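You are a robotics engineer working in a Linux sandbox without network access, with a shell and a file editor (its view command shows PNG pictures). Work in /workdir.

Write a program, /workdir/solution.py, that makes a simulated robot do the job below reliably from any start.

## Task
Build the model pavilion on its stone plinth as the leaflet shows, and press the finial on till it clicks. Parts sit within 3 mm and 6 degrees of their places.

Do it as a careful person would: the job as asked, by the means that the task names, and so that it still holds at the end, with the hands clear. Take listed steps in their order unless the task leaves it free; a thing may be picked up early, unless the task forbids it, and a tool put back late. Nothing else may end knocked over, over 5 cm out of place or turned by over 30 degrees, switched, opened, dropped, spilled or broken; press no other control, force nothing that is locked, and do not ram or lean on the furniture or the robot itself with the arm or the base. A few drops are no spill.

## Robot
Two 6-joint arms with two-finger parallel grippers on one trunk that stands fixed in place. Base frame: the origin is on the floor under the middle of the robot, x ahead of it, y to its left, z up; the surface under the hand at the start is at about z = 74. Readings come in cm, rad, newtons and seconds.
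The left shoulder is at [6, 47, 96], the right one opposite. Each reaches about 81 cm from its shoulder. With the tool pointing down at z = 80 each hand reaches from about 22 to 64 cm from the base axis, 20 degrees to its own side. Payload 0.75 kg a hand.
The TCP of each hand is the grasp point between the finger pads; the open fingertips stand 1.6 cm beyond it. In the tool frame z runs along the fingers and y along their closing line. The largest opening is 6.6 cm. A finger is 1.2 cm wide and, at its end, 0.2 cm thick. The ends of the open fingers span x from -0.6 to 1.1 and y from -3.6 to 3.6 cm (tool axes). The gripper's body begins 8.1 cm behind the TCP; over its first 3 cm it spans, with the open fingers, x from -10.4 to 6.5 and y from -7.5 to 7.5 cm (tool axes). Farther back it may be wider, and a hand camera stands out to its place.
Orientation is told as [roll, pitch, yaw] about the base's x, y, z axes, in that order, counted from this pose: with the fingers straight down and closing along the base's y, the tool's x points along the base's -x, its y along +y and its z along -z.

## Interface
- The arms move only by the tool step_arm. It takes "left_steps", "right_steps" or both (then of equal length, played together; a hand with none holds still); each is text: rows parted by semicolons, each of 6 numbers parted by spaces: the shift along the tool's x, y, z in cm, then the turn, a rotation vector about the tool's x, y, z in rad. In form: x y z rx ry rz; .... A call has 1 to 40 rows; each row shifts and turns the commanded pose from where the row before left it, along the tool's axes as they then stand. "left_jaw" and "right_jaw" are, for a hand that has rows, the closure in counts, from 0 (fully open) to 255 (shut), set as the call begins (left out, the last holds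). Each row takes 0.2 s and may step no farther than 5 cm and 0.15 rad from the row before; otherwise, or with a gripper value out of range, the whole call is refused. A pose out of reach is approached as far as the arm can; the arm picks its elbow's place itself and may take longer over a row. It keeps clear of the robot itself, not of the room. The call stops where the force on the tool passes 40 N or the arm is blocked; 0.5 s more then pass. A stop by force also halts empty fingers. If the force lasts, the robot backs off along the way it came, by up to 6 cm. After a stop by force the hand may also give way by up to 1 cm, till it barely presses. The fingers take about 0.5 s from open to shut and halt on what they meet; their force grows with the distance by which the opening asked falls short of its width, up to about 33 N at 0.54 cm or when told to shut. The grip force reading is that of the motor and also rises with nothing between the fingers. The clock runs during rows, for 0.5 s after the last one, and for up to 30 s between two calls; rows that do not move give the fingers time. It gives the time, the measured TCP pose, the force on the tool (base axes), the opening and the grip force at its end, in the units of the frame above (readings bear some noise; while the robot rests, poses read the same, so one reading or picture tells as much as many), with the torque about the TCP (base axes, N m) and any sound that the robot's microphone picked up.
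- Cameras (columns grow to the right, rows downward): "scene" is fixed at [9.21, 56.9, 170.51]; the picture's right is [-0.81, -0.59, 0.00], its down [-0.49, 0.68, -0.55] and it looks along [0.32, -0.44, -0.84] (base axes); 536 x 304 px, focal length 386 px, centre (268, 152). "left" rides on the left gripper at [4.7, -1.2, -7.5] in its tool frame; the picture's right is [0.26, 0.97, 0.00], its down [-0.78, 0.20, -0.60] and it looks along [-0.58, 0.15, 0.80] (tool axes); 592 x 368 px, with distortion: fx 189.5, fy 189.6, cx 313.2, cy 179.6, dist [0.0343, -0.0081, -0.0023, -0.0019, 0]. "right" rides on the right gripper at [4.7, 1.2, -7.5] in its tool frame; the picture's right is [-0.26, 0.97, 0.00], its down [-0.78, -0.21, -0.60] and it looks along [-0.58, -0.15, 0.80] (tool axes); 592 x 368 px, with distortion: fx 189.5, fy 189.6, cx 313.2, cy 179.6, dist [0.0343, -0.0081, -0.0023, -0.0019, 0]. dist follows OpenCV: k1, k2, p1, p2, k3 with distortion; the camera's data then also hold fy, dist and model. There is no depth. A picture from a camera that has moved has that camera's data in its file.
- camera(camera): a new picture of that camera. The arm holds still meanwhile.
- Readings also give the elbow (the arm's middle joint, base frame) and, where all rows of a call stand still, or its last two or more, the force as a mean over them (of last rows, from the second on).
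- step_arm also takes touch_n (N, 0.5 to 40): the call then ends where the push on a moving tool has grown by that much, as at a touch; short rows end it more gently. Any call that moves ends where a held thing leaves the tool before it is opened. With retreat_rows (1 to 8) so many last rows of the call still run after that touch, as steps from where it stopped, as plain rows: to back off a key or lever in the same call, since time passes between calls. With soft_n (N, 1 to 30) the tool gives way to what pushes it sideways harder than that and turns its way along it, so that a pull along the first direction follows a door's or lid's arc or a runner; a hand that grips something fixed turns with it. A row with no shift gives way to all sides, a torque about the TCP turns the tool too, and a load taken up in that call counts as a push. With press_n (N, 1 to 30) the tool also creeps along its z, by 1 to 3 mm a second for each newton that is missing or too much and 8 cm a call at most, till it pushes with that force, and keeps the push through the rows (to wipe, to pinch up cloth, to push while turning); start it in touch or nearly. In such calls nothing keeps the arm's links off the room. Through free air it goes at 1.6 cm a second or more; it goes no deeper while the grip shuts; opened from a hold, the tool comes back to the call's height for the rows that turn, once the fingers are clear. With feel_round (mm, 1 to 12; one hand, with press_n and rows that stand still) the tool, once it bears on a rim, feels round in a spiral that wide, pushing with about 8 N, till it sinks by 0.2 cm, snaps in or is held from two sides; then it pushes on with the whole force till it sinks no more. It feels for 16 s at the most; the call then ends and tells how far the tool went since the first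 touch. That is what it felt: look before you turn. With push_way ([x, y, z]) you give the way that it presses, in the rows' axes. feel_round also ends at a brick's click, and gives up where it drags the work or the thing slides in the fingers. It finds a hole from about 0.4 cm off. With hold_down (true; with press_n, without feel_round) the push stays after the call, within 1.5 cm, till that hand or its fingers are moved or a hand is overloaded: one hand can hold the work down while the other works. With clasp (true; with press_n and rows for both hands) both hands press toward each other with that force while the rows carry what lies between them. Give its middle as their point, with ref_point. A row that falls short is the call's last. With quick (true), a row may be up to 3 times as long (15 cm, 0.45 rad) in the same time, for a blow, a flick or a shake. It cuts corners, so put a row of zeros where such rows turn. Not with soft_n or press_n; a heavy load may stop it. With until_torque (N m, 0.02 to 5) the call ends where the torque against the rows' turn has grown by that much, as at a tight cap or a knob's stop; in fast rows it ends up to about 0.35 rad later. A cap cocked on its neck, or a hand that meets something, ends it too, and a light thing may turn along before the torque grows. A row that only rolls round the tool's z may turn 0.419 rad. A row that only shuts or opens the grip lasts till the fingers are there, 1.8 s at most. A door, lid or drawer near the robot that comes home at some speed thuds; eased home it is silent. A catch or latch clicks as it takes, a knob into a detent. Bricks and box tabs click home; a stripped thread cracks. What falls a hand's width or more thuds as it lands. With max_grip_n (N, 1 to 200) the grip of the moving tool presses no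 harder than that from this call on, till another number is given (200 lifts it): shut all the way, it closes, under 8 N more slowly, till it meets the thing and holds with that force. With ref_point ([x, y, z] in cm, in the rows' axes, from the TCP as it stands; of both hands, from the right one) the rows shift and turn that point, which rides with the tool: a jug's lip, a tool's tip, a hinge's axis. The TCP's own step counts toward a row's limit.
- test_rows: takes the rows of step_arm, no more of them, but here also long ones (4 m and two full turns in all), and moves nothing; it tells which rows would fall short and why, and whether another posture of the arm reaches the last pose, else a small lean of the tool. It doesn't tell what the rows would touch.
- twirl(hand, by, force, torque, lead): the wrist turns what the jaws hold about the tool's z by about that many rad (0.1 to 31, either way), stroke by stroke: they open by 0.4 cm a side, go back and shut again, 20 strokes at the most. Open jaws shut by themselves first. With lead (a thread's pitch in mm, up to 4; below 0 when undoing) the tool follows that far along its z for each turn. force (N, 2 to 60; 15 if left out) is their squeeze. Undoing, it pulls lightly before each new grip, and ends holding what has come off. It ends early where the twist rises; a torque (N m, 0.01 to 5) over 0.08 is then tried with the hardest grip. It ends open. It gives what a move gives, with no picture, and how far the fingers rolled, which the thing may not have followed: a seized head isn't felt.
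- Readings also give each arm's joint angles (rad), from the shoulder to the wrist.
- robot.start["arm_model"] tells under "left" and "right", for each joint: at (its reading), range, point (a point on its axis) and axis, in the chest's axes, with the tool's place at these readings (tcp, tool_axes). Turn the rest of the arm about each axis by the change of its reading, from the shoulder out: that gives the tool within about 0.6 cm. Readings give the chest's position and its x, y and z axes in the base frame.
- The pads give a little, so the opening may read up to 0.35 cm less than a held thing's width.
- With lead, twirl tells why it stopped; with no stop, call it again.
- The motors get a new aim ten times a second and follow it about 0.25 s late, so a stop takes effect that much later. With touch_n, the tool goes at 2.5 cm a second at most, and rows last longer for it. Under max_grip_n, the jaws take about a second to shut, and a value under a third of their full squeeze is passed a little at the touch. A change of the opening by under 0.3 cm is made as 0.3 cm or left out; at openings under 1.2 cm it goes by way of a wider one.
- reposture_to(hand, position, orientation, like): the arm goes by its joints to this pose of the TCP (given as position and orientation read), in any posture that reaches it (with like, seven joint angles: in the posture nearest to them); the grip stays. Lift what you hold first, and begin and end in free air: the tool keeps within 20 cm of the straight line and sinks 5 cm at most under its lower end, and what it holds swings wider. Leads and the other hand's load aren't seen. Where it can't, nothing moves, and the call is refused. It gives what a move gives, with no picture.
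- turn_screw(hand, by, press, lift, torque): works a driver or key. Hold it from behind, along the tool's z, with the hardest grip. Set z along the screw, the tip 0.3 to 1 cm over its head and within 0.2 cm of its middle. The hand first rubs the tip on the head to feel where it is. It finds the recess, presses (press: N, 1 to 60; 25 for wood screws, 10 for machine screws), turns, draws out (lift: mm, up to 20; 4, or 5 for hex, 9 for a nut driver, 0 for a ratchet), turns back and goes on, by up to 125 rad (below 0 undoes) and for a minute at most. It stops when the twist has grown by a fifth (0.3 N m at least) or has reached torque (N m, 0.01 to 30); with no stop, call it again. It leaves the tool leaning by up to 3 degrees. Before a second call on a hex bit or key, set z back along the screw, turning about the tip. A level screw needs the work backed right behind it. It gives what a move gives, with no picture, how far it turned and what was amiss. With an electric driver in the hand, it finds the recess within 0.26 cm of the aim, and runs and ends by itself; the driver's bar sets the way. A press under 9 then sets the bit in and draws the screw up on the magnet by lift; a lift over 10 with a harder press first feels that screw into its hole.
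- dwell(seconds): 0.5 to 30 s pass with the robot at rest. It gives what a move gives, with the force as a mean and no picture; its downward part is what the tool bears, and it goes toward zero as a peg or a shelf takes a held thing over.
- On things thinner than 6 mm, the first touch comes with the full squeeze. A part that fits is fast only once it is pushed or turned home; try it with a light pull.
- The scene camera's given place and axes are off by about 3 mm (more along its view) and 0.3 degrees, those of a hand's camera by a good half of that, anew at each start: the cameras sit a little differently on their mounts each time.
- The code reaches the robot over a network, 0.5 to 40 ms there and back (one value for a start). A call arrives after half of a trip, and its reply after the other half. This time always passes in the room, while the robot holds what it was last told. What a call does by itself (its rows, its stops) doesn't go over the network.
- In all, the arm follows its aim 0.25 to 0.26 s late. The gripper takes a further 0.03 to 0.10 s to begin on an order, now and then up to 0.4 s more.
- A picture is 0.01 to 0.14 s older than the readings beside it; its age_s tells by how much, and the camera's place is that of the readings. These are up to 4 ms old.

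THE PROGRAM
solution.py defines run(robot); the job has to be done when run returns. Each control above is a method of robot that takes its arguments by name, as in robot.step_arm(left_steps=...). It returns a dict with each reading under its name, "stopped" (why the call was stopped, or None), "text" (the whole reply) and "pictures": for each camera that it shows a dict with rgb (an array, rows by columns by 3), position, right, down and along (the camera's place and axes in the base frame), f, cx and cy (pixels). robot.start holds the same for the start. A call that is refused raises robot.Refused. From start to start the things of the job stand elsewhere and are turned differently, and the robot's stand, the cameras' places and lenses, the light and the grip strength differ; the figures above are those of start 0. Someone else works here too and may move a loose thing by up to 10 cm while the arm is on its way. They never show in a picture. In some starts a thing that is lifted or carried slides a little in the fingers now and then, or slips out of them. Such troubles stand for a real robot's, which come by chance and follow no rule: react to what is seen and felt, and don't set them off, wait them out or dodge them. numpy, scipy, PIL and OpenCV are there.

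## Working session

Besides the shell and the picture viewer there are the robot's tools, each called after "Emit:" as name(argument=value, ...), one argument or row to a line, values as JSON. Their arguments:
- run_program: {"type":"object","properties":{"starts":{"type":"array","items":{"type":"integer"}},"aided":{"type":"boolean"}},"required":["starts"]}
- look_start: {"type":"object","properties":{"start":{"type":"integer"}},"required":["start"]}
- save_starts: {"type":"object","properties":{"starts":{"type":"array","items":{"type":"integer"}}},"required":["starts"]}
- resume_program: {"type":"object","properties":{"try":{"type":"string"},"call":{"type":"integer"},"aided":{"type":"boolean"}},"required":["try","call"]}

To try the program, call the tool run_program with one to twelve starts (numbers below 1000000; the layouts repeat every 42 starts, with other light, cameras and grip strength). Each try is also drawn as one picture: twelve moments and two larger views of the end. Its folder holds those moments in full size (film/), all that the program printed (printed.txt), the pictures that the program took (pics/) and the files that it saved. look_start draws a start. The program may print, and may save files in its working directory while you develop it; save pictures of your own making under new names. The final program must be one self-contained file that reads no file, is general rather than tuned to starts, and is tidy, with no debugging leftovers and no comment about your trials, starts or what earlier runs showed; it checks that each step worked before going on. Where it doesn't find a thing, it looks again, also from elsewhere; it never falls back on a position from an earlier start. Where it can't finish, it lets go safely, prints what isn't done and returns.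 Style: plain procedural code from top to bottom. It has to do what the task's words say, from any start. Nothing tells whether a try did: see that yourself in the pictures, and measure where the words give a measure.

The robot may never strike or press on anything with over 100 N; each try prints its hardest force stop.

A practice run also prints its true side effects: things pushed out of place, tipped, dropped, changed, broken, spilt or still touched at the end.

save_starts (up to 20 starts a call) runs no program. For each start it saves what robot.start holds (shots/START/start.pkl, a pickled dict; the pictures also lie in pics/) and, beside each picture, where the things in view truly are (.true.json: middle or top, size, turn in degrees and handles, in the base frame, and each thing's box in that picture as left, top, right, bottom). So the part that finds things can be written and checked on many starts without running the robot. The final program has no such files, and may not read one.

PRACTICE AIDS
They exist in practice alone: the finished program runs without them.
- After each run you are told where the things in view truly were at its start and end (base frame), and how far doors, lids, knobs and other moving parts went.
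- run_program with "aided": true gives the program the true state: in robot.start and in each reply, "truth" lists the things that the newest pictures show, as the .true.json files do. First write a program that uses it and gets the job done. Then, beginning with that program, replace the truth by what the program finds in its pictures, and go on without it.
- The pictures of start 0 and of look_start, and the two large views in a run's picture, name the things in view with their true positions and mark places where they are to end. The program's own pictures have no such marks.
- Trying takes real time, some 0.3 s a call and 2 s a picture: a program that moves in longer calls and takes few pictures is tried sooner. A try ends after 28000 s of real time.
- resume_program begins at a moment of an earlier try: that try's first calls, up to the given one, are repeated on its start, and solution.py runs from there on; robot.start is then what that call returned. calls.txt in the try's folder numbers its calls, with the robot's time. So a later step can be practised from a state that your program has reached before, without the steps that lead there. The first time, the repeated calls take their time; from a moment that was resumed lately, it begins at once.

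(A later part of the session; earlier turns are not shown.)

View /workdir/pics/a.png

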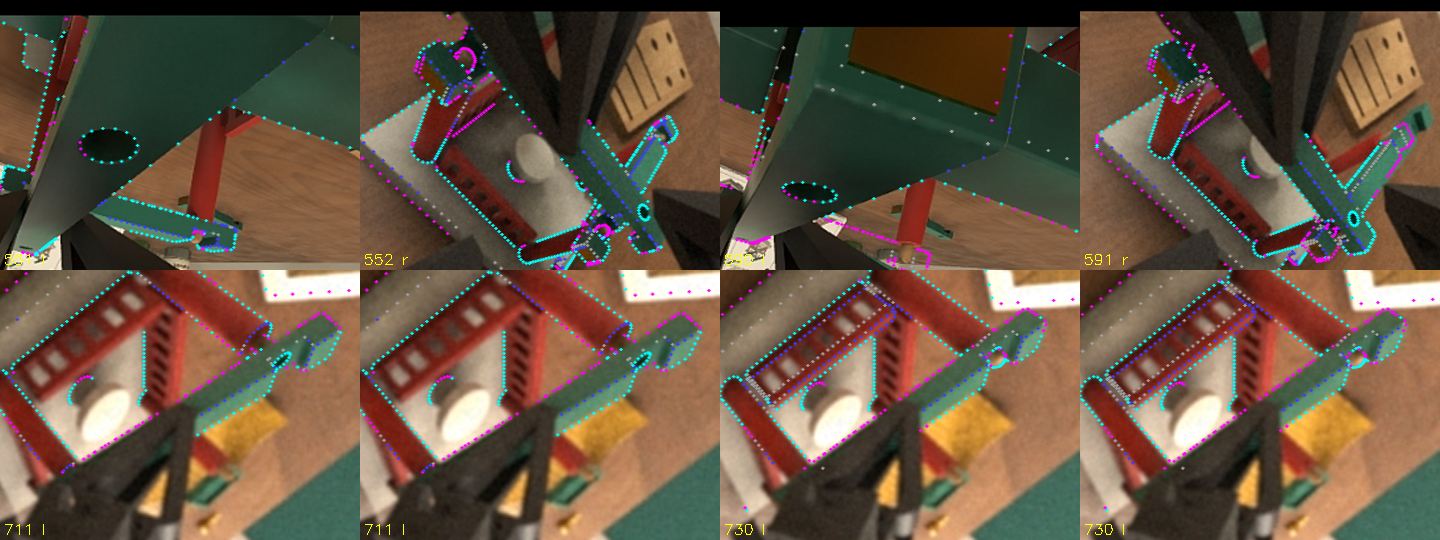

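```bash
cd /workdir; wc -l src/*; cat src/10_head* src/20_solids* src/30_parts*
```

```text
  147 src/10_head.py
   96 src/20_solids.py
  153 src/30_parts.py
  236 src/40_vision.py
  263 src/50_motion.py
  337 src/60_search.py
  157 src/70_grasps.py
  171 src/75_handling.py
  250 src/80_steps.py
   47 src/90_run.py
 1857 total
"""Builds the model pavilion on its plinth with two arms and their hand cameras.

Each arm is first calibrated against the plinth. Every part is then found by its colour and shape,
measured by fitting its edges in the pictures, gripped so that its place can be reached (by way of
the other hand if need be), measured again over its place, lowered in and checked.
Lengths are in cm, angles in rad, and poses are 4 x 4 matrices in the base frame.
"""
import contextlib
import functools
import itertools

import cv2
import numpy as np
from scipy.ndimage import uniform_filter
from scipy.optimize import least_squares
from scipy.spatial import ConvexHull
from scipy.spatial.distance import cdist
from scipy.spatial.transform import Rotation

HANDS = ('left', 'right')
OTHER = {'left': 'right', 'right': 'left'}
SIDE = {'left': 1, 'right': -1}
TABLE_Z = 74.0
WIDE_OPEN = 6.6
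X, Y, Z = np.eye(3)
QUARTER = np.pi / 2


# ---------------------------------------------------------------- poses

def shift(position):
    """The pose, or stack of poses, that shifts by position."""
    position = np.asarray(position, float)
    pose = np.tile(np.eye(4), position.shape[:-1] + (1, 1))
    pose[..., :3, 3] = position
    return pose


def spin(axis, angle):
    """The pose, or stack of poses, that turns about axis by angle."""
    cross = np.zeros((4, 4))
    cross[[2, 0, 1], [1, 2, 0]] = axis
    cross = cross - cross.T
    angle = np.asarray(angle, float)[..., None, None]
    return np.eye(4) + np.sin(angle) * cross + (1 - np.cos(angle)) * (cross @ cross)


def inverse(pose):
    return np.linalg.inv(pose)


def carry(pose, points):
    """Points given in the frame of pose, told in the outer frame."""
    return points @ np.swapaxes(pose[..., :3, :3], -1, -2) + pose[..., None, :3, 3]


def nudged(pose, step):
    """The pose shifted by step[:3] and turned about its own origin by step[3:]."""
    moved = pose.copy()
    moved[:3, :3] = Rotation.from_rotvec(step[3:]).as_matrix() @ pose[:3, :3]
    moved[:3, 3] += step[:3]
    return moved


def difference(goal, pose):
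    """The step that nudges pose into goal."""
    turn = Rotation.from_matrix(goal[:3, :3] @ pose[:3, :3].T).as_rotvec()
    return np.r_[goal[:3, 3] - pose[:3, 3], turn]


def yaw_of(pose):
    return np.arctan2(pose[1, 0], pose[0, 0])


def length(vectors):
    return np.linalg.norm(vectors, axis=-1)


def dot(first, second):
    return (first * second).sum(-1)


def unit(vectors):
    return vectors / np.maximum(length(vectors), 1e-9)[..., None]


def ramp(values, low, high):
    return np.clip((values - low) / (high - low), 0, 1)


# ---------------------------------------------------------------- arm kinematics

SHOULDER = {'left': np.array([6.0, 47.0, 96.0]), 'right': np.array([6.0, -47.0, 96.0])}
UPPER_ARM, FOREARM, HAND_LENGTH, ELBOW_OFFSET = 30.585, 30.0, 19.975, 0.19595
JOINT_SIGN = {'left': np.array([-1, 1, 1, -1, 1, -1]), 'right': np.ones(6)}
CAMERA_MOUNT = {'left': nudged(np.eye(4), [4.68, -1.26, -7.6, -0.5451, -0.4180, 1.2624]),
                'right': nudged(np.eye(4), [4.71, 1.26, -7.5, -0.4475, -0.5824, 1.7567])}


def forward(joints):
    """The tool's pose relative to the shoulder."""
    waist, shoulder, elbow, roll, pitch, twist = np.moveaxis(joints, -1, 0)
    return (spin(Z, waist) @ spin(Y, shoulder + ELBOW_OFFSET) @ shift(UPPER_ARM * Z)
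            @ spin(Y, elbow - ELBOW_OFFSET) @ shift(FOREARM * Z)
            @ spin(Z, roll) @ spin(Y, pitch) @ spin(Z, twist) @ shift(HAND_LENGTH * Z))


def backward(tool):
    """Joint angles for a tool pose relative to the shoulder; the arm is straight where it is too short."""
    wrist = tool[..., :3, 3] - HAND_LENGTH * tool[..., :3, 2]
    cosine = (length(wrist) ** 2 - UPPER_ARM ** 2 - FOREARM ** 2) / (2 * UPPER_ARM * FOREARM)
    bend = np.arccos(np.clip(cosine, -1, 1))
    waist = np.arctan2(wrist[..., 1], wrist[..., 0])
    lean = (np.arctan2(length(wrist[..., :2]), wrist[..., 2])
            - np.arctan2(FOREARM * np.sin(bend), UPPER_ARM + FOREARM * np.cos(bend)))
    rest = spin(Y, -lean - bend) @ spin(Z, -waist) @ tool
    return np.stack([waist, lean - ELBOW_OFFSET, bend + ELBOW_OFFSET,
                     np.arctan2(rest[..., 1, 2], rest[..., 0, 2]), np.arccos(np.clip(rest[..., 2, 2], -1, 1)),
                     np.arctan2(rest[..., 2, 1], -rest[..., 2, 0])], -1)


def shoulder_pose(hand, errors):
    return nudged(shift(SHOULDER[hand]), errors[12:])


def true_tool(hand, errors, joints):
    """The tool's true pose at these joint readings; errors holds those of joints, camera mount and base."""
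    return shoulder_pose(hand, errors) @ forward(joints + errors[:6])


def camera_mount(hand, errors):
    return nudged(CAMERA_MOUNT[hand], errors[6:12])


def camera_pose(hand, errors, joints):
    return true_tool(hand, errors, joints) @ camera_mount(hand, errors)


def tool_pose(arm, joints=None):
    return arm['drift'] @ true_tool(arm['hand'], arm['errors'], arm['joints'] if joints is None else joints)


def joints_for(arm, tool):
    """The joint readings at which the tool truly has this pose."""
    return backward(inverse(arm['drift'] @ shoulder_pose(arm['hand'], arm['errors'])) @ tool) - arm['errors'][:6]


# ---------------------------------------------------------------- shapes

COLOURS = ('red', 'green', 'yellow', 'stone', 'tan', 'gold', 'black')
CREASE, ROUND, RIM = range(3)


def square(half_x, half_y=None):
    return np.array([[1, 1], [-1, 1], [-1, -1], [1, -1]]) * [half_x, half_y or half_x]


def circle(radius, corners=24):
    angles = np.arange(corners) * 2 * np.pi / corners
    return radius * np.c_[np.cos(angles), np.sin(angles)]


def at_height(polygon, z):
    return np.c_[polygon, np.full(len(polygon), z)]


def edge_samples(start, end, face_a, face_b, sort, colour, rough):
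    """Rows of: point, direction, the normals of both faces, sort, colour, and the model's roughness."""
    count = max(1, round(length(end - start) / max(0.3, length(end - start) / 24)))
    return [np.r_[start + (end - start) * (k + 0.5) / count, unit(end - start), face_a, face_b,
                  sort, COLOURS.index(colour), rough] for k in range(count)]


def solid(colour, points, rough=0.0):
    """The convex body around these points, with its faces and samples of its edges."""
    hull = ConvexHull(points)
    edges = []
    for a, (corners, neighbours) in enumerate(zip(hull.simplices, hull.neighbors)):
        for k, b in enumerate(neighbours):
            face_a, face_b = hull.equations[a, :3], hull.equations[b, :3]
            if a < b and face_a @ face_b < 0.9999:
                start, end = points[np.delete(corners, k)]
                edges += edge_samples(start, end, face_a, face_b, ROUND if face_a @ face_b > 0.6 else CREASE,
                                      colour, rough)
    return {'colour': colour, 'points': points[hull.vertices], 'edges': np.array(edges),
            'faces': np.unique(hull.equations.round(6), axis=0)}


def prism(colour, polygon, bottom, top, rough=0.0):
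    return solid(colour, np.r_[at_height(polygon, bottom), at_height(polygon, top)], rough)


def turned(colour, profile, rough=0.0):
    """A convex body of revolution from (height, radius) pairs."""
    return solid(colour, np.vstack([at_height(circle(radius), z) for z, radius in profile]), rough)


def rim(colour, polygon, z, facing=1, sort=RIM):
    """Samples of the edge of an opening in a level face; one that is not dark inside counts as a crease."""
    corners = at_height(polygon, z)
    return [row for start, end in zip(corners, np.roll(corners, -1, 0))
            for row in edge_samples(start, end, facing * Z, unit(np.cross(Z, end - start)), sort, colour, 0.0)]


def body_gaps(body, points):
    """How far points lie outside a convex body, at least."""
    box = length(np.maximum(np.maximum(body['points'].min(0) - points, points - body['points'].max(0)), 0))
    planes = (points @ body['faces'][:, :3].T + body['faces'][:, 3]).max(-1)
    return np.where(planes > 0, np.maximum(planes, box), planes)


def thinned(points, spacing):
    return points[np.unique((points / spacing).round(), axis=0, return_index=True)[1]]


def shape(solids, rims=(), edges=None):
    """A thing made of convex bodies, with the edges that show on its outside."""
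    if edges is None:
        edges = np.vstack([body['edges'] for body in solids])
    for face, next_face in ((6, 9), (9, 6)):
        beside = edges[:, :3] + 0.02 * edges[:, face:face + 3] - 0.01 * edges[:, next_face:next_face + 3]
        edges = edges[np.min([body_gaps(body, beside) for body in solids], 0) >= 0]
    points = np.vstack([body['points'] for body in solids])
    middle = (points.min(0) + points.max(0)) / 2
    return {'solids': solids, 'edges': np.vstack([edges, *rims]), 'points': points, 'middle': middle,
            'radius': length(points - middle).max(),
            'probes': thinned(np.vstack([points] + [body['edges'][:, :3] for body in solids]), 1.2)}


def gaps(points, things, far=6.0):
    """How far points lie outside these things, up to far."""
    flat = points.reshape(-1, 3)
    gap = (np.zeros(points.shape[:-1]) + far).ravel()
    squares = (flat ** 2).sum(1)
    for thing in things:
        middle = middle_of(thing)
        near = np.flatnonzero(squares - 2 * flat @ middle + middle @ middle < (gap + thing['shape']['radius']) ** 2)
        local = (flat[near] - thing['pose'][:3, 3]) @ thing['pose'][:3, :3]
        for body in thing['shape']['solids'] if len(near) else ():
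            gap[near] = np.minimum(gap[near], body_gaps(body, local))
    return gap.reshape(points.shape[:-1])


# ---------------------------------------------------------------- the kit

BAY = 5.5
CORNERS = square(BAY)


def eaves(half, z, lift):
    """Samples of a roof's four eaves, which curve up toward the corners."""
    along = np.linspace(-0.9, 0.9, 25)
    line = np.c_[np.full(25, half), half * along, z + lift * np.abs(along) ** 3]
    return [edge_samples(start, end, 0.05 * turn[:3, 0] + Z, 0.05 * turn[:3, 0] - Z, ROUND, 'yellow', 0.04)[0]
            for turn in spin(Z, QUARTER * np.arange(4))
            for start, end in zip(carry(turn, line), carry(turn, line[1:]))]


def roof(lug, board, sections, lift, crown, rims=()):
    """A roof from the half widths of its lug and board, (height, half width) pairs of its slopes, and its crown."""
    (eave, half), (ridge, _) = sections[0], sections[-1]
    bodies = [prism('green', square(lug), 0, 0.7, 0.1), prism('red', square(board), 0.7, eave), *crown]
    slopes = [solid('yellow', np.r_[at_height(square(wide), low), at_height(square(narrow), high)])
              for (low, wide), (high, narrow) in zip(sections, sections[1:])]
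    edges = np.vstack([body['edges'] for body in bodies])
    return shape(bodies + slopes, [*rims, eaves(half, eave, lift)], edges[(edges[:, 2] < eave - 0.1) | (edges[:, 2] > ridge + 0.3)])


SHAPES = {
    'plinth': shape([prism('stone', square(8.2), 0, 2.4), prism('stone', square(2.8, 0.55) - [0, 8.75], 0, 1.6, 0.1),
                     prism('stone', square(2.8, 1.1) - [0, 9.3], 0, 0.8, 0.1)],
                    [rim('stone', opening, 2.4) for opening in
                     [circle(1.045), square(4.25, 0.35) + [0, BAY], square(0.35, 4.25) + [BAY, 0],
                      square(0.35, 4.25) - [BAY, 0], *(circle(0.845, 16) + corner for corner in CORNERS)]]),
    'leaflet': shape([solid('stone', np.r_[at_height(square(21.2, 0.4), 0),
                                           at_height(square(21.2, 0.4) + [0, 14.7], 25.7)], 0.5)]),
    'rack': shape([prism('tan', square(5.4, 12), 0, 1.8, 0.05)]),
    'table': shape([turned('stone', [(0, 0.92), (0.1, 1.0), (1.35, 1.0), (2.25, 0.7)]),
                    turned('stone', [(2.25, 0.7), (3.05, 1.25)], 0.1), prism('stone', circle(1.88), 3.05, 3.85)]),
    'railing': shape([prism('red', square(4.18, 0.3), 0, 1.5), prism('red', square(4.15, 0.24), 1.5, 3.5),
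                      prism('red', square(4.18, 0.3), 3.5, 4.2)]),
    'column': shape([prism('red', circle(0.8), 0, 10.2), turned('tan', [(10.2, 0.345), (11.34, 0.345), (11.5, 0.21)])]),
    'beam': shape([*(prism('gold', square(0.01, 0.62) + [x, 0], 0.17, 1.23, 0.1) for x in (-7.595, 7.595)),
                   prism('green', square(7.585, 0.8), 0, 0.68), prism('green', square(4.635, 0.8), 0, 1.39),
                   *(prism('green', square(0.61, 0.8) + [x, 0], 0, 1.39) for x in (-6.975, 6.975))],
                  [rim('green', circle(0.433, 16) + [x, 0], z, facing)
                   for x in (-BAY, BAY) for z, facing in ((0.68, 1), (0, -1))]),
    'large roof': roof(4.6, 8.74, [(1.19, 8.75), (2.2, 5.5), (3.9, 2.55)], 0.84, [prism('green', square(2.57), 3.6, 5.2)],
                       [rim('green', square(2.15), 5.2, sort=CREASE)]),
    'lantern': shape([prism('red', square(2.02), 0, 0.75), prism('red', square(2.09), 0.75, 3.8)],
                     [rim('red', square(1.77), 3.8, sort=CREASE)]),
    'small roof': roof(1.7, 5.17, [(1.1, 5.18), (1.9, 3.0), (3.2, 1.0)], 0.56,
                       [prism('green', circle(1.16), 3.0, 4.5), turned('tan', [(4.5, 0.34), (5.22, 0.34), (5.4, 0.21)])]),
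    'finial': shape([turned('gold', [(0, 0.88), (0.39, 1.145), (1.26, 1.145), (1.93, 0.47)]),
                     turned('gold', [(1.93, 0.47), (2.27, 0.665), (2.57, 0.665), (3.49, 0.05)])],
                    [rim('gold', circle(0.38, 12), 0, -1)]),
}
IN_RACK = ([('column', shift([x, y, 0.5])) for x in (-2.8, 2.8) for y in (4.0, 9.6)]
           + [('railing', shift([0, y, 1.0])) for y in (-1.15, -5.65, -10.15)])
SHAPES['rackful'] = shape(SHAPES['rack']['solids'] + [solid('red', carry(place, SHAPES[kind]['solids'][0]['points']))
                                                      for kind, place in IN_RACK])


def make_thing(kind, pose):
    return {'kind': kind, 'shape': SHAPES[kind], 'pose': pose}


def middle_of(thing):
    return thing['pose'][:3, :3] @ thing['shape']['middle'] + thing['pose'][:3, 3]


def among(thing, things):
    return any(thing is other for other in things)


def without(things, *left_out):
    return [thing for thing in things if not among(thing, left_out)]


def rests(kind, turns):
    """The poses in which a thing, turned in each of these ways, lies with its middle over the table's origin."""
    poses = np.array([turn @ shift(-SHAPES[kind]['middle']) for turn in turns])
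    poses[:, 2, 3] += TABLE_Z - carry(poses, SHAPES[kind]['points'])[..., 2].min(1)
    return poses


UPRIGHT, ON_SIDE, OVERTURNED = spin(X, QUARTER * np.arange(3))
RESTING = {kind: spin(X, np.radians(tilts)) for kind, tilts in {
    'table': (0, 70, 180), 'railing': (0, 90), 'column': (0, 90), 'beam': (0,), 'large roof': (0,),
    'lantern': (0, 90), 'small roof': (0,), 'finial': (0, 90), 'plinth': (0,), 'rackful': (0,), 'leaflet': (0,)}.items()}
LOOK_ALIKES = {kind: shift(height * Z) @ turns @ shift(-height * Z) for kind, height, turns in (
    ('plinth', 0, spin(Z, QUARTER * np.arange(4))),
    ('table', 2.3, [UPRIGHT, OVERTURNED]),
    ('railing', 2.1, [UPRIGHT, OVERTURNED]),
    ('column', 5.1, [UPRIGHT, OVERTURNED]),
    ('beam', 0.7, spin(X, QUARTER * np.arange(4))),
    ('lantern', 1.9, np.r_[spin(X, QUARTER * np.arange(4)), spin(Y, [-QUARTER, QUARTER])]),
    ('finial', 1.1, spin(Y, np.arange(6) * np.pi / 3)))}
SEE_THROUGH = {
    'railing': np.array([[x, 0, z] for x in np.linspace(-3.5, 3.5, 29) for z in (2.8, 3.05)]),
    'beam': np.array([[end + x, y, 1.3] for end in (-BAY, BAY) for x in (-0.4, 0, 0.4) for y in (-0.7, 0.7)])}


# ---------------------------------------------------------------- the hands

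FINGER_SECTIONS = np.array([  # z, x from, x to, y from and y to, counted from the fingertip's inner edge
    [1.6, -0.15, 0.87, 0.0, 0.2], [-4.2, -2.2, 2.2, 0.45, 2.2], [-5.0, -2.5, 3.0, 0.5, 2.4],
    [-6.2, -2.5, 3.0, 0.6, 2.5], [-8.0, -2.0, 2.0, 0.6, 2.5]])
FINGER = [np.array([[x, y, z] for z, *spans in pair for x in spans[:2] for y in spans[2:]])
          for pair in zip(FINGER_SECTIONS, FINGER_SECTIONS[1:])]
SHAPES['finger'] = shape([solid('black', corners) for corners in FINGER])
SHAPES['far finger'] = shape([solid('black', corners * [1, -1, 1]) for corners in FINGER])
SHAPES['palm'] = shape([prism('black', square(2.6, 7.5), -10.2, -7), prism('black', square(3.4), -23, -10),
                        prism('black', square(4, 2.3) - [7, 0], -13.6, -8.4),
                        prism('black', square(2, 2.5) + [4.5, 0], -11, -8)])
SHAPES['forearm'] = shape([prism('black', square(3.2), 0, FOREARM)])
SHAPES['room'] = shape([prism('black', square(120), 0, TABLE_Z), prism('black', square(20, 64) - [2.7, 0], 0, 84.5),
                        prism('black', square(20, 80) + [99, 0], 0, 90),
                        *(prism('black', circle(radius, 8) + place[:2], 84, top)
                          for place in SHOULDER.values() for radius, top in ((10.5, 88.5), (7, 100)))])
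SHAPES['unseen'] = shape([prism('black', square(120), 0, TABLE_Z + 12)])
ROOM = make_thing('room', np.eye(4))
PALM_BALLS = np.array([[x, y, -8.9, 2.6] for x in (-1, 1) for y in (-5.8, -2.9, 0, 2.9, 5.8)]
                      + [[x, y, z, radius] for x, z, radius in ((-8.4, -11, 3.3), (4.9, -8.8, 2.1)) for y in (-1, 1)]
                      + [[0, 0, z, 4.6] for z in (-13, -16.5, -20)] + [[-5, 0, -12, 2.2]])


def hand_balls(opening):
    """Centres, in the tool frame, and radii of balls that cover a hand, more amply toward the wrist."""
    balls = []
    for z in (1.48, 1.0, 0.3, -0.6, -1.6, -2.8, -4.2, -5.6):
        back, front, inner, outer = (np.interp(-z, -FINGER_SECTIONS[:, 0], span) for span in FINGER_SECTIONS.T[1:])
        radius = (outer - inner) / 2
        balls += [[x, side * (inner + outer) / 2, z, radius + inner, side / 2]
                  for x in np.linspace(back + radius, front - radius, 3) for side in (1, -1)]
    balls = np.r_[balls, np.pad(PALM_BALLS, ((0, 0), (0, 1)))]
    return balls[:, :3] + np.multiply.outer(opening, np.outer(balls[:, 4], Y)), balls[:, 3]


def hand_things(tool, opening):
    return [make_thing('finger', tool @ shift(Y * opening / 2)), make_thing('far finger', tool @ shift(-Y * opening / 2)),
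            make_thing('palm', tool)]


def elbow_pose(arm, joints):
    waist, shoulder, elbow = np.moveaxis(joints + arm['errors'][:6], -1, 0)[:3]
    return (shift(SHOULDER[arm['hand']]) @ spin(Z, waist) @ spin(Y, shoulder + ELBOW_OFFSET) @ shift(UPPER_ARM * Z)
            @ spin(Y, elbow - ELBOW_OFFSET))


def arm_things(arm, joints=None):
    """An arm's hand and forearm, as things that are in the way."""
    joints = arm['joints'] if joints is None else joints
    return hand_things(tool_pose(arm, joints), arm['width']) + [make_thing('forearm', elbow_pose(arm, joints))]
```

```bash
cd /workdir; cat src/40_vision* src/50_motion*
```

```text
# ---------------------------------------------------------------- pictures

def project(view, points):
    """Pixel places of points, and whether they lie in the picture."""
    local = (points - view['pose'][:3, 3]) @ view['pose'][:3, :3]
    depth = np.maximum(local[..., 2], 0.2)
    x, y = local[..., 0] / depth, local[..., 1] / depth
    k1, k2, p1, p2 = view['distortion'][:4]
    spread = np.minimum(x * x + y * y, 4.0)
    gain = 1 + k1 * spread + k2 * spread ** 2
    near_x, near_y = np.clip(x, -2, 2), np.clip(y, -2, 2)
    bent = np.stack([x * gain + 2 * p1 * near_x * near_y + p2 * (spread + 2 * near_x ** 2),
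                     y * gain + 2 * p2 * near_x * near_y + p1 * (spread + 2 * near_y ** 2)], -1)
    pixels = bent * view['focal'] + view['centre']
    return pixels, (local[..., 2] > 1) & ((pixels > 2) & (pixels < view['size'] - 3)).all(-1)


def sample(image, pixels):
    """The image, from 0 to 1, at a two-dimensional array of pixel places."""
    values = cv2.remap(image, pixels.astype(np.float32), None, cv2.INTER_LINEAR, borderMode=cv2.BORDER_REPLICATE)
    return values / np.float32(np.iinfo(image.dtype).max)


def lens(picture):
    return {'focal': np.array([picture['f'], picture.get('fy', picture['f'])]),
            'centre': np.array([picture['cx'], picture['cy']]) - 0.5,
            'distortion': np.array(picture.get('dist', np.zeros(5))),
            'size': np.array(picture['rgb'].shape[1::-1])}


def silhouette(view, things):
    """The pixels that these things cover, and a little more."""
    mask = np.zeros(view['size'][::-1], np.uint8)
    for thing in things:
        for body in thing['shape']['solids']:
            points = carry(thing['pose'], body['points'])
            if ((points - view['pose'][:3, 3]) @ view['pose'][:3, 2]).max() > 1:
                cv2.fillConvexPoly(mask, cv2.convexHull(project(view, points)[0].round().astype(np.int32)), 255)
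    return cv2.dilate(mask, np.ones((7, 7), np.uint8))


def colours_in(picture):
    """A picture in linear light, with a map for each colour of how much each pixel has it."""
    light = (picture['rgb'].astype(np.float32) / 255) ** 2.2
    red, green, blue = np.moveaxis(np.log(cv2.GaussianBlur(light, (0, 0), 0.6) + 0.002), -1, 0)
    warm, golden = red - green, green - blue
    wood = (warm > 0.45) & (warm < 1.1) & (np.abs(golden - warm) < 0.3)
    level, cast = np.median([green[wood], (golden - warm)[wood]], 1) if wood.sum() > 2000 else (np.log(0.1), 0)
    bright = green - level
    maps = [ramp(warm - 0.5 * golden, 0.65, 1.15),
            ramp(-warm, 0.1, 0.6) * ramp(golden, -0.15, 0.1),
            ramp(golden - 0.5 * warm, 0.7, 1.15) * ramp(warm, -0.15, 0.05),
            ramp(-warm, -0.5, -0.3) * ramp(warm, -0.45, -0.25) * ramp(-golden, -1.0, -0.75) * ramp(bright, -0.3, 0.5),
            ramp(warm, 0.2, 0.35) * ramp(-warm, -1.2, -0.9) * ramp(warm - golden, -0.8, -0.5) * ramp(bright, 0.1, 0.7),
            ramp(golden - warm - cast, 0.15, 0.85) * ramp(warm, -0.15, 0.0)]
    return {'light': np.uint16(light * 65535), 'maps': np.uint8(np.array(maps) * 255)}


def in_sight(view, points):
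    """Pixel places of points, and whether they lie in the picture and clear of the hand's own fingers."""
    pixels, shown = project(view, points)
    column, row = np.moveaxis(np.clip(pixels, 0, view['size'] - 1).astype(int), -1, 0)
    return pixels, shown & (view['blind'][row, column] == 0)


def first_hits(eye, points, things):
    """For rays from eye to points: how far along they first meet a thing (1 at the point), and its colour."""
    reach, colour = np.full(len(points), np.inf), np.full(len(points), -1)
    ways = unit(points - eye)
    for thing in things:
        middle = middle_of(thing) - eye
        near = np.flatnonzero(middle @ middle - np.maximum(ways @ middle, 0) ** 2 < thing['shape']['radius'] ** 2)
        if len(near) == 0:
            continue
        start = (eye - thing['pose'][:3, 3]) @ thing['pose'][:3, :3]
        rays = (points[near] - eye) @ thing['pose'][:3, :3]
        for body in thing['shape']['solids']:
            slope = rays @ body['faces'][:, :3].T + 1e-12
            crossing = -(body['faces'][:, :3] @ start + body['faces'][:, 3]) / slope
            enter = np.where(slope < 0, crossing, 0).max(1)
            hit = (enter < np.where(slope > 0, crossing, np.inf).min(1)) & (enter < reach[near])
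            reach[near[hit]] = enter[hit]
            colour[near[hit]] = COLOURS.index(body['colour'])
    return reach, colour


def outline(view, thing, scene):
    """The samples of a thing's edges that this view should show, with their outward normals in the picture."""
    edges, pose, eye = thing['shape']['edges'], thing['pose'], view['pose'][:3, 3]
    points = carry(pose, edges[:, :3])
    along, face_a, face_b = (edges[:, k:k + 3] @ pose[:3, :3].T for k in (3, 6, 9))
    sort, colour = edges[:, 12].astype(int), edges[:, 13].astype(int)
    toward, distance = unit(eye - points), length(eye - points)
    front_a, front_b = dot(toward, face_a), dot(toward, face_b)
    border = (sort != RIM) & (front_a * front_b < 0)
    glossy = (sort == CREASE) & (np.maximum(front_a, front_b) < 0.3)
    pixels, shown = in_sight(view, points)
    shown &= border | ((sort == RIM) & (front_a > 0.25)) | ((sort == CREASE) & (np.minimum(front_a, front_b) > 0.2))
    keep = np.flatnonzero(shown)
    scale = distance[keep] / view['focal'][0]
    outward = np.where((sort == RIM)[:, None], face_b, face_a + face_b)[keep]
    across = unit(np.cross(along[keep], toward[keep]))
    step = across * np.where(dot(across, outward) < 0, -scale, scale)[:, None]
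    reach, met = first_hits(eye, np.vstack([points[keep] + k * step for k in (-1, 0.3, 2.5)]), scene + view['blockers'])
    gap = (reach - 1).reshape(3, -1) * distance[keep]
    own, _, beyond = met.reshape(3, -1)
    free = (gap.min(0) > -0.5 - 8 * scale) & (gap[1] > -0.05 - 1.5 * scale) & (own == colour[keep])
    run = unit(project(view, points[keep] + 0.01 * along[keep])[0] - pixels[keep])
    normals = np.c_[run[:, 1], -run[:, 0]]
    normals *= np.sign(dot(project(view, points[keep] + step)[0] - pixels[keep], normals))[:, None]
    found = {'points': points[keep], 'pixels': pixels[keep], 'normals': normals, 'colour': colour[keep],
             'rim': sort[keep] == RIM, 'border': border[keep] & (beyond != colour[keep]),
             'faint': border[keep] & (beyond == colour[keep]) & (gap[2] > 0.3),
             'rough': (edges[keep, 14] + 0.1 * glossy[keep]) / scale, 'index': keep}
    return {name: values[free] for name, values in found.items()}


def match_edges(view, edges, span):
    """Looks up to span pixels to both sides of each edge sample; gives the offsets and which are sound."""
    count = len(edges['pixels'])
    if count == 0 or span == 0:
        return np.zeros(count), edges['border'] | edges['rim'] | edges['faint']
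    steps = np.arange(-span - 4, span + 4.01, 0.5)
    places = edges['pixels'][:, None] + edges['normals'][:, None] * steps[:, None]
    sideways = (edges['normals'][:, ::-1] * [0.8, -0.8])[:, None]
    light = sum(sample(view['light'], places + k * sideways) for k in (-1, 0, 1)) / 3
    member = np.stack([sample(colour_map, places) for colour_map in view['maps']])[edges['colour'], np.arange(count)]
    shade = np.log(light.sum(2) + 0.01)
    member, shade = cv2.blur(member, (3, 1)), cv2.blur(shade, (3, 1))
    inner, outer = np.roll(member, 3, 1), np.roll(member, -3, 1)
    darker = np.roll(shade, 3, 1) - np.roll(shade, -3, 1)
    crease = 2 * np.minimum(np.abs(darker), 0.45) * np.minimum(inner, outer) * (edges['faint'][:, None] | (span <= 3))
    score = np.where(edges['border'][:, None], inner - outer,
                     np.where(edges['rim'][:, None], np.tanh(1.5 * darker) * (0.5 + inner / 2), crease))
    score = score * (np.abs(steps) <= span + 0.5) * (sample(view['blind'], places) < 0.5)
    best = (score - 0.2 * np.abs(steps) / span).argmax(1)
    rows = np.arange(count)
    contrast = light[rows, np.maximum(best - 4, 0)] - light[rows, np.minimum(best + 4, len(steps) - 1)]
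    slope = ((np.roll(light, 1, 1) - np.roll(light, -1, 1)) * contrast[:, None]).sum(2)
    shiny = edges['border'] & (edges['colour'] == COLOURS.index('gold'))
    slope[shiny] = -np.gradient(member, axis=1)[shiny]
    slope = cv2.GaussianBlur(slope, (5, 1), 1.0)
    peak = np.where(np.abs(np.arange(len(steps)) - best[:, None]) <= 3, slope, -np.inf).argmax(1)
    peak = np.clip(peak, 1, len(steps) - 2)
    before, top, after = slope[rows, peak - 1], slope[rows, peak], slope[rows, peak + 1]
    offsets = steps[peak] + 0.25 * np.clip((before - after) / np.minimum(before - 2 * top + after, -1e-12), -2, 2)
    return offsets, (score[rows, best] > 0.3) & (top >= np.maximum(before, after))


def leverage(view, edges, origin):
    """By how many pixels each edge sample moves outward with a step of its thing about origin, and of the view."""
    points = edges['points']
    pull = dot(project(view, points + 0.001 * np.eye(3)[:, None])[0] - edges['pixels'], edges['normals']).T / 0.001
    return np.c_[pull, np.cross(points - origin, pull), -pull, np.cross(view['pose'][:3, 3] - points, pull)]


def evidence(edges, rows, weight):
    """The normal matrix of these rows, less what a common shift or swelling of the edges would explain."""
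    common = np.c_[0.1 * edges['normals'], 0.3 * edges['border'], 0.3 * edges['rim']]
    shared = (common.T * weight) @ rows
    return (rows.T * weight) @ rows - shared.T @ np.linalg.solve((common.T * weight) @ common + np.eye(4), shared)


def slack_at(slack, offset):
    """The same slack, told for a point that lies at offset."""
    return np.r_[slack[:3] + np.cross(slack[3:].T, offset).T, slack[3:]]


def freedom(thing, groups, point):
    """How the step of a thing about point follows from the steps of all groups, in units of their slack."""
    return np.hstack([slack_at(slack, point - members[0]['pose'][:3, 3]) if among(thing, members) else 0 * slack
                      for members, slack in groups])


def members_of(groups):
    return list({id(thing): thing for members, _ in groups for thing in members}.values())


def fit(views, groups, scene, spans, view_slack, start=0.0):
    """Moves rigid groups of things, and the views, till the things' edges lie on those in the pictures.

    A group is (things, slack): slack is a 6 x 6 matrix whose columns are the steps by which the group
    may be off, about the origin of its first thing. view_slack tells the same of each camera as six figures.
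    The search begins at the steps in start. Gives the steps taken, in units of their slack, and their
    information matrix; a span of 0 only foretells it.
    """
    things = members_of(groups)
    groups = groups + [([view], np.diag(row)) for view, row in zip(views, np.broadcast_to(view_slack, (len(views), 6)))]
    first = [mover['pose'] for mover in things + views]
    freedoms = [freedom(mover, groups, pose[:3, 3]) for mover, pose in zip(things + views, first)]

    def move(steps):
        for mover, pose, free in zip(things + views, first, freedoms):
            mover['pose'] = nudged(pose, free @ steps)
        return steps

    total = move(np.zeros(6 * len(groups)) + start)
    for span in spans:
        blocks = []
        for (v, view), (t, thing) in itertools.product(enumerate(views, len(things)), enumerate(things)):
            edges = outline(view, thing, scene)
            offsets, sound = match_edges(view, edges, span)
            if sound.any():
                free = np.r_[freedoms[t], freedoms[v]]
                index = np.flatnonzero(free.any(0))
                blocks.append((edges, np.c_[leverage(view, edges, thing['pose'][:3, 3]) @ free[:, index], offsets],
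                               sound / ((0.15 + 0.15 * (span or 2)) ** 2 + edges['rough'] ** 2), np.r_[index, -1]))
        step = np.zeros(len(total))
        for softness in (6, 3, 2, 1.5, 1.5) if span else (1,):
            normal = np.zeros((len(total) + 1,) * 2)
            for edges, rows, weight, index in blocks:
                miss = rows @ np.r_[step, -1][index]
                normal[np.ix_(index, index)] += evidence(edges, rows, weight / (1 + weight * (miss / softness) ** 2) ** 2)
            step = np.linalg.solve(normal[:-1, :-1] + np.eye(len(total)), normal[:-1, -1] - total)
        total = move(total + step)
    return total.reshape(-1, 6), normal[:-1, :-1]


def tally(views, things, scene):
    """How many samples of these things' borders and rims the views show where they should be, and of how many."""
    good = count = 0
    for view, thing in itertools.product(views, things):
        edges = outline(view, thing, scene)
        offsets, sound = match_edges(view, edges, 3)
        telling = (edges['border'] + edges['rim'] + 0.3 * edges['faint']) / (1 + 5 * (edges['colour'] == COLOURS.index('tan')))
        good += telling @ (sound & (np.abs(offsets) < 1 + edges['rough']))
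        count += telling.sum()
    return good, count


def agreement(views, thing, scene, least=12):
    """The share of a thing's outline, of least samples or more, that the views show where it should be."""
    good, count = tally(views, [thing], scene)
    return good / max(count, least)


# ---------------------------------------------------------------- moving

LOWEST = np.array([-1.9, -1.5, 0.5, -2.85, 0.3, -2.9])
HIGHEST = np.array([1.9, 1.19, 2.9, 2.85, 2.1, 2.9])
EASY_MARGIN = np.array([0.3, 0.3, 0.7, 1.0, 0.4, 0.5])
DRAWN_IN = np.array([0.0, -0.35, 1.75, 0.0, 1.45, 0.0])
USUAL_LAG = np.array([0.005, 0.012, 0.009, 0.0025, 0.0025, 0.006])
STIFFNESS = np.array([43, 265, 227, 78, 37, 10.4]) * 100  # N cm / rad
SCATTER = np.array([0.001, 0.0017, 0.0025, 0.001, 0.0015, 0.001])


class Slipped(Exception):
    """A part has left the fingers."""


def strain(joints, grace=0.0):
    """How near postures are to the joints' limits; infinite where they are beyond them by more than grace."""
    margin = np.minimum(joints - LOWEST, HIGHEST - joints) / EASY_MARGIN
    return np.where(margin.min(-1) < -grace, np.inf, (np.maximum(1 - margin, 0) ** 2).sum(-1))


def other_arm(world, arm):
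    return world['arms'][OTHER[arm['hand']]]


def surroundings(world, arm):
    """All that an arm and what it holds may meet."""
    return [ROOM] + without(world['things'], arm['held']) + arm_things(other_arm(world, arm))


def hand_room(tools, opening, things, far=5.0):
    centres, radii = hand_balls(opening)
    return np.minimum((gaps(carry(tools, centres), things, far + radii) - radii).min(-1), far)


def arm_room(arm, joints, things, far=5.0):
    """The least gap between things and an arm with its load, for a stack of postures."""
    tools = tool_pose(arm, joints)
    forearm = carry(elbow_pose(arm, joints), np.outer([10, 18, 25], Z))
    room = np.minimum(hand_room(tools, arm['width'], things, far), gaps(forearm, things, far + 4).min(-1) - 4)
    if arm['held']:
        room = np.minimum(room, gaps(carry(tools @ arm['grip'], arm['held']['shape']['probes']), things, far).min(-1))
    return room


def take_readings(world, reply):
    """Notes where the arms and the parts in their hands are."""
    for hand, arm in world['arms'].items():
        pose = shift(reply[hand + '_position'] - SHOULDER[hand])
        pose[:3, :3] = Rotation.from_euler('xyz', reply[hand + '_orientation']).as_matrix() * [-1, 1, -1]
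        arm.update(joints=backward(pose), width=reply[hand + '_width'], angles=reply[hand + '_joint angles'])
        if arm['held']:
            arm['held']['pose'] = tool_pose(arm) @ arm['grip']


def lose(world, part):
    """Notes that a part is not where it was thought to be."""
    world['things'] = without(world['things'], part)
    world['lost'] = without(world['lost'], part) + [part]
    if part.get('site') == 'rack':
        del part['site']
    for arm in world['arms'].values():
        if arm['held'] is part:
            arm['held'] = None
            raise Slipped


def play(world, arm, poses, still=0, opening=None):
    """Sends an arm's command through poses, told relative to its shoulder; tells whether all rows ran."""
    hand, poses = arm['hand'], list(poses) or [arm['command']]
    poses += poses[-1:] * still
    jaw = {} if opening is None else {hand + '_jaw': int(np.clip(255 * (1 - opening / WIDE_OPEN), 0, 255))}
    for first in range(0, len(poses), 40):
        rows, before = [], dict(arm)
        for pose in poses[first:first + 40]:
            step = difference(inverse(arm['command']) @ pose, np.eye(4))
            step /= max(1, length(step[:3]) / 4.9, length(step[3:]) / 0.148)
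            row = np.r_[step[:3].round(2), step[3:].round(3)]
            arm['command'] = arm['command'] @ nudged(np.eye(4), row)
            rows.append(' '.join(f'{value:.3f}' for value in row))
        reply = world['robot'].step_arm(**{hand + '_steps': '; '.join(rows)}, **jaw)
        take_readings(world, reply)
        world['clicked'] |= 'click' in reply['text']
        halted = reply['stopped'] or 'approached as far as' in reply['text']
        if halted:
            arm['command'], arm['sag'] = forward(arm['joints']), usual_sag(arm['joints'])
        for holder in world['arms'].values():
            if holder['held'] and holder['width'] < 0.15:
                lose(world, holder['held'])
        if halted:
            return False
        learn_friction(arm, before)
    return True


def learn_friction(arm, before):
    """Learns from a move how far the command must lead each joint: by sag, and by lag either way to move it."""
    step = difference(arm['command'], before['command'])
    upset = 4 * (length(step[3:]) > 0.004) + 0.5 * length(step[:3]) + 10 * length(step[3:])
    doubt = arm['doubt'] + SCATTER[:, None, None] ** 2 * np.diag([upset, 0.02 * upset])
    lead, moved = backward(arm['command']) - arm['joints'] - arm['sag'], arm['joints'] - before['joints']
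    sure = np.delete(np.not_equal(arm['angles'], before['angles']), 2) & (np.abs(moved) > 0.7 * SCATTER)
    way = np.where(sure, np.sign(moved), np.sign(lead) * (np.abs(lead) > arm['lag']))
    rows = np.c_[np.abs(way), way]
    spread = np.einsum('jab,jb->ja', doubt, rows)
    gain = spread / ((spread * rows).sum(1) + SCATTER ** 2)[:, None]
    surprise = lead + way * (SCATTER * ~sure - arm['lag'])
    arm.update(sag=arm['sag'] + gain[:, 0] * surprise, doubt=doubt - gain[:, :, None] * spread[:, None],
               lag=np.clip(arm['lag'] + gain[:, 1] * surprise, 0.5 * USUAL_LAG, 1.8 * USUAL_LAG))


def usual_sag(joints):
    """How far the command has to lead the joints to bear the arm's weight."""
    return np.array([0, -0.009 * (np.sin(joints[1] + ELBOW_OFFSET) + np.sin(joints[1] + joints[2])), -0.005, 0, 0, 0])


def anchor(world, arm):
    """Tells the robot the commanded pose outright, since rows only add to it."""
    pose = shift(SHOULDER[arm['hand']]) @ arm['command']
    orientation = Rotation.from_matrix(pose[:3, :3] * [-1, 1, -1]).as_euler('xyz')
    try:
        take_readings(world, world['robot'].reposture_to(hand=arm['hand'], position=pose[:3, 3].tolist(),
                                                         orientation=orientation.tolist(), like=arm['angles']))
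    except world['robot'].Refused:
        pass


def path_through(postures, ease=True):
    """Postures along straight lines between these, spaced so that each makes one row."""
    fine = np.vstack([np.linspace(a, b, 30) for a, b in zip(postures, postures[1:])])
    tools = forward(fine)
    turns = Rotation.from_matrix(tools[:, :3, :3])
    effort = np.max([length(np.diff(tools[:, :3, 3], axis=0)) / 4, (turns[1:] * turns[:-1].inv()).magnitude() / 0.135,
                     np.abs(np.diff(fine, axis=0)).max(1) / 0.16], 0)
    done = np.r_[0, np.cumsum(effort + 1e-9)]
    count = int(done[-1]) + 1 + 3 * ease
    paces = np.minimum(np.minimum(np.arange(count), np.arange(count)[::-1]) + 1, 3 if ease else 1)
    marks = done[-1] * np.cumsum(paces) / paces.sum()
    return np.stack([np.interp(marks, done, joint) for joint in fine.T], 1)


def retreats(arm, joints):
    """Postures ever farther out of the way: first higher up, then drawn in."""
    raised = joints_for(arm, shift(np.outer([4, 9, 15], Z)) @ tool_pose(arm, joints))
    drawn = joints + np.outer([0.12, 0.25, 0.4, 0.65, 1], (DRAWN_IN - joints) * [0, 1, 1, 0, 0, 0])
    easy = (strain(raised) < strain(joints) + 1) & (np.abs(raised - joints).max(1) < 1)
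    return np.vstack([joints, np.where(easy[:, None], raised, drawn[:3]), drawn[3:]])


def route(arm, goal, things):
    """The best way to a posture, as far out of the way as needed, and by how much it lacks room."""
    ends = np.array([arm['joints'], goal])
    end_room, end_places = arm_room(arm, ends, things, 3), tool_pose(arm, ends)[:, :3, 3]
    leaving, arriving, best = retreats(arm, ends[0]), retreats(arm, goal), (None, np.inf)
    for first, last in sorted(itertools.product(range(len(leaving)), repeat=2), key=length):
        postures = [ends[0], leaving[first], arriving[last], goal]
        path = path_through(postures)
        away = length(tool_pose(arm, path)[:, None, :3, 3] - end_places)
        wanted = np.minimum(3, (end_room - 0.3 + 0.15 * away).min(1))
        lack = (wanted - arm_room(arm, path, things, 3)).max()
        if lack < best[1]:
            best = postures, lack
        if lack <= 0:
            break
    return best


def travel(world, arm, goal, opening=None):
    """Moves an arm by its joints to a posture; the other arm makes way if it has to."""
    other = other_arm(world, arm)
    postures, lack = route(arm, goal, surroundings(world, arm))
    crowded = arm_room(arm, path_through(postures), arm_things(other)).min() < 2
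    if (lack > 0 or crowded) and not other['held'] and not other['fixed']:
        arm['fixed'] = True
        park(world, other)
        arm['fixed'] = False
        postures, lack = route(arm, goal, surroundings(world, arm))
    if lack > 2:
        return False
    anchor(world, arm)
    arm['drift'] = np.eye(4)
    lag = np.clip((goal - path_through(postures)[-3]) / 0.01, -1, 1) * arm['lag']
    commands = [backward(arm['command'])] + [joints + usual_sag(joints) + lag for joints in postures[1:]]
    arm['sag'] = usual_sag(goal)
    return play(world, arm, forward(path_through(commands)), 2, opening)


def glide(world, arm, goal, tolerance=0.5, opening=None):
    """Moves a tool along a straight line to a pose, and corrects it; tells whether it got there."""
    for _ in range(6):
        here = tool_pose(arm)
        step = difference(goal, here)
        count = int(max(length(step[:3]) / 0.6, length(step[3:]) / 0.05)) + 1
        path = joints_for(arm, np.array([nudged(here, step * (k + 1) / count) for k in range(count)]))
        lead = arm['sag'] + np.clip((path[-1] - arm['joints']) / 0.002, -1, 1) * arm['lag']
        if not play(world, arm, forward(path + lead), 1, opening):
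            return False
        miss = length(difference(goal, tool_pose(arm)) * [1, 1, 1, 5, 5, 5])
        if miss < tolerance or length((forward(arm['joints'] + arm['sag']) - forward(arm['joints']))[:3, 3]) > 3.5:
            break
    return miss < tolerance + 0.2


def joint_effects(arm, point):
    """For each joint: the step that a point of the held part makes as it turns."""
    here, *moved = tool_pose(arm, arm['joints'] + 1e-4 * np.eye(7, 6, -1)) @ arm['grip'] @ shift(point)
    return np.array([difference(pose, here) for pose in moved]) / 1e-4


def poise(world, arm, point, step, weights):
    """Moves a held part by a small step with the wrist alone, and leaves the other joints slack, ready to go down."""
    effects = joint_effects(arm, point)[3:] @ weights
    turns = np.r_[0, 0, 0, np.linalg.solve(effects @ effects.T + 4 * np.eye(3), effects @ (step @ weights))]
    ways = np.clip(turns / 0.003, -1, 1) + [0, 0.6, 0.2, 0, 0, 0]
    return play(world, arm, [forward(arm['joints'] + turns + arm['sag'] + ways * arm['lag'])])


def creep(world, arm, point, step, weights):
    """Moves a held part by a small step, as nearly as a mere shift of the command can.

    A turn of the command scatters far more than a shift. So the shift is chosen whose outcome,
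    with each joint's friction and scatter, comes nearest to the step by these weights.
    """
    draws = world['random'].normal(size=(10, 1, 6)) * 1.3 * SCATTER
    best, effects = arm['command'], joint_effects(arm, point)
    for reach in 0.5, 0.2, 0.07:
        commands = shift(world['random'].uniform(-reach, reach, (600, 3))) @ best
        leads = backward(commands) - arm['joints'] - arm['sag'] + np.r_[draws, -draws]
        misses = ((leads - np.clip(leads, -arm['lag'], arm['lag'])) @ effects - step) @ weights
        best = commands[(length(misses.mean(0)) ** 2 + 0.2 * misses[..., :2].var(0).sum(1)).argmin()]
    return play(world, arm, [best])


def park(world, arm):
    if np.abs(arm['joints'] - DRAWN_IN).max() > 0.1:
        travel(world, arm, DRAWN_IN)


def view_from(world, arm, joints):
    """What is known of a hand camera's view before its picture is taken."""
    view = dict(arm['lens'], pose=tool_pose(arm, joints) @ camera_mount(arm['hand'], arm['errors']))
    return dict(view, hand=arm['hand'], joints=joints, blind=silhouette(view, arm_things(arm, joints)[:2]),
                blockers=arm_things(other_arm(world, arm)))


def look(world, arm):
    picture = world['robot'].camera(camera=arm['hand'])['pictures'][arm['hand']]
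    return view_from(world, arm, arm['joints']) | colours_in(picture)


def vantages(world, arm, target, near, far, things):
    """Postures, clear of things, from which a hand's camera sees target at a distance between near and far."""
    draw = world['random'].uniform([-2, 0, -2.2, -0.5, -0.6, near], [2, 1.6, 2.2, 0.5, -0.35, far], (1200, 6))
    heading, tilt, twist, across, down, distance = draw.T
    toward = target - SHOULDER[arm['hand']]
    tools = spin(Z, np.arctan2(toward[1], toward[0]) + heading) @ spin(Y, np.pi - tilt) @ spin(Z, twist)
    rays = unit(np.c_[across, down, np.ones(len(draw))]) * distance[:, None]
    tools[:, :3, 3] = target - carry(tools @ CAMERA_MOUNT[arm['hand']], rays[:, None])[:, 0]
    joints = joints_for(arm, tools[(tools @ CAMERA_MOUNT[arm['hand']])[:, 2, 3] - target[2] > 0.35 * distance])
    joints = joints[strain(joints) < 1.2]
    return joints[arm_room(arm, joints, things, 3) > 2.5]
```

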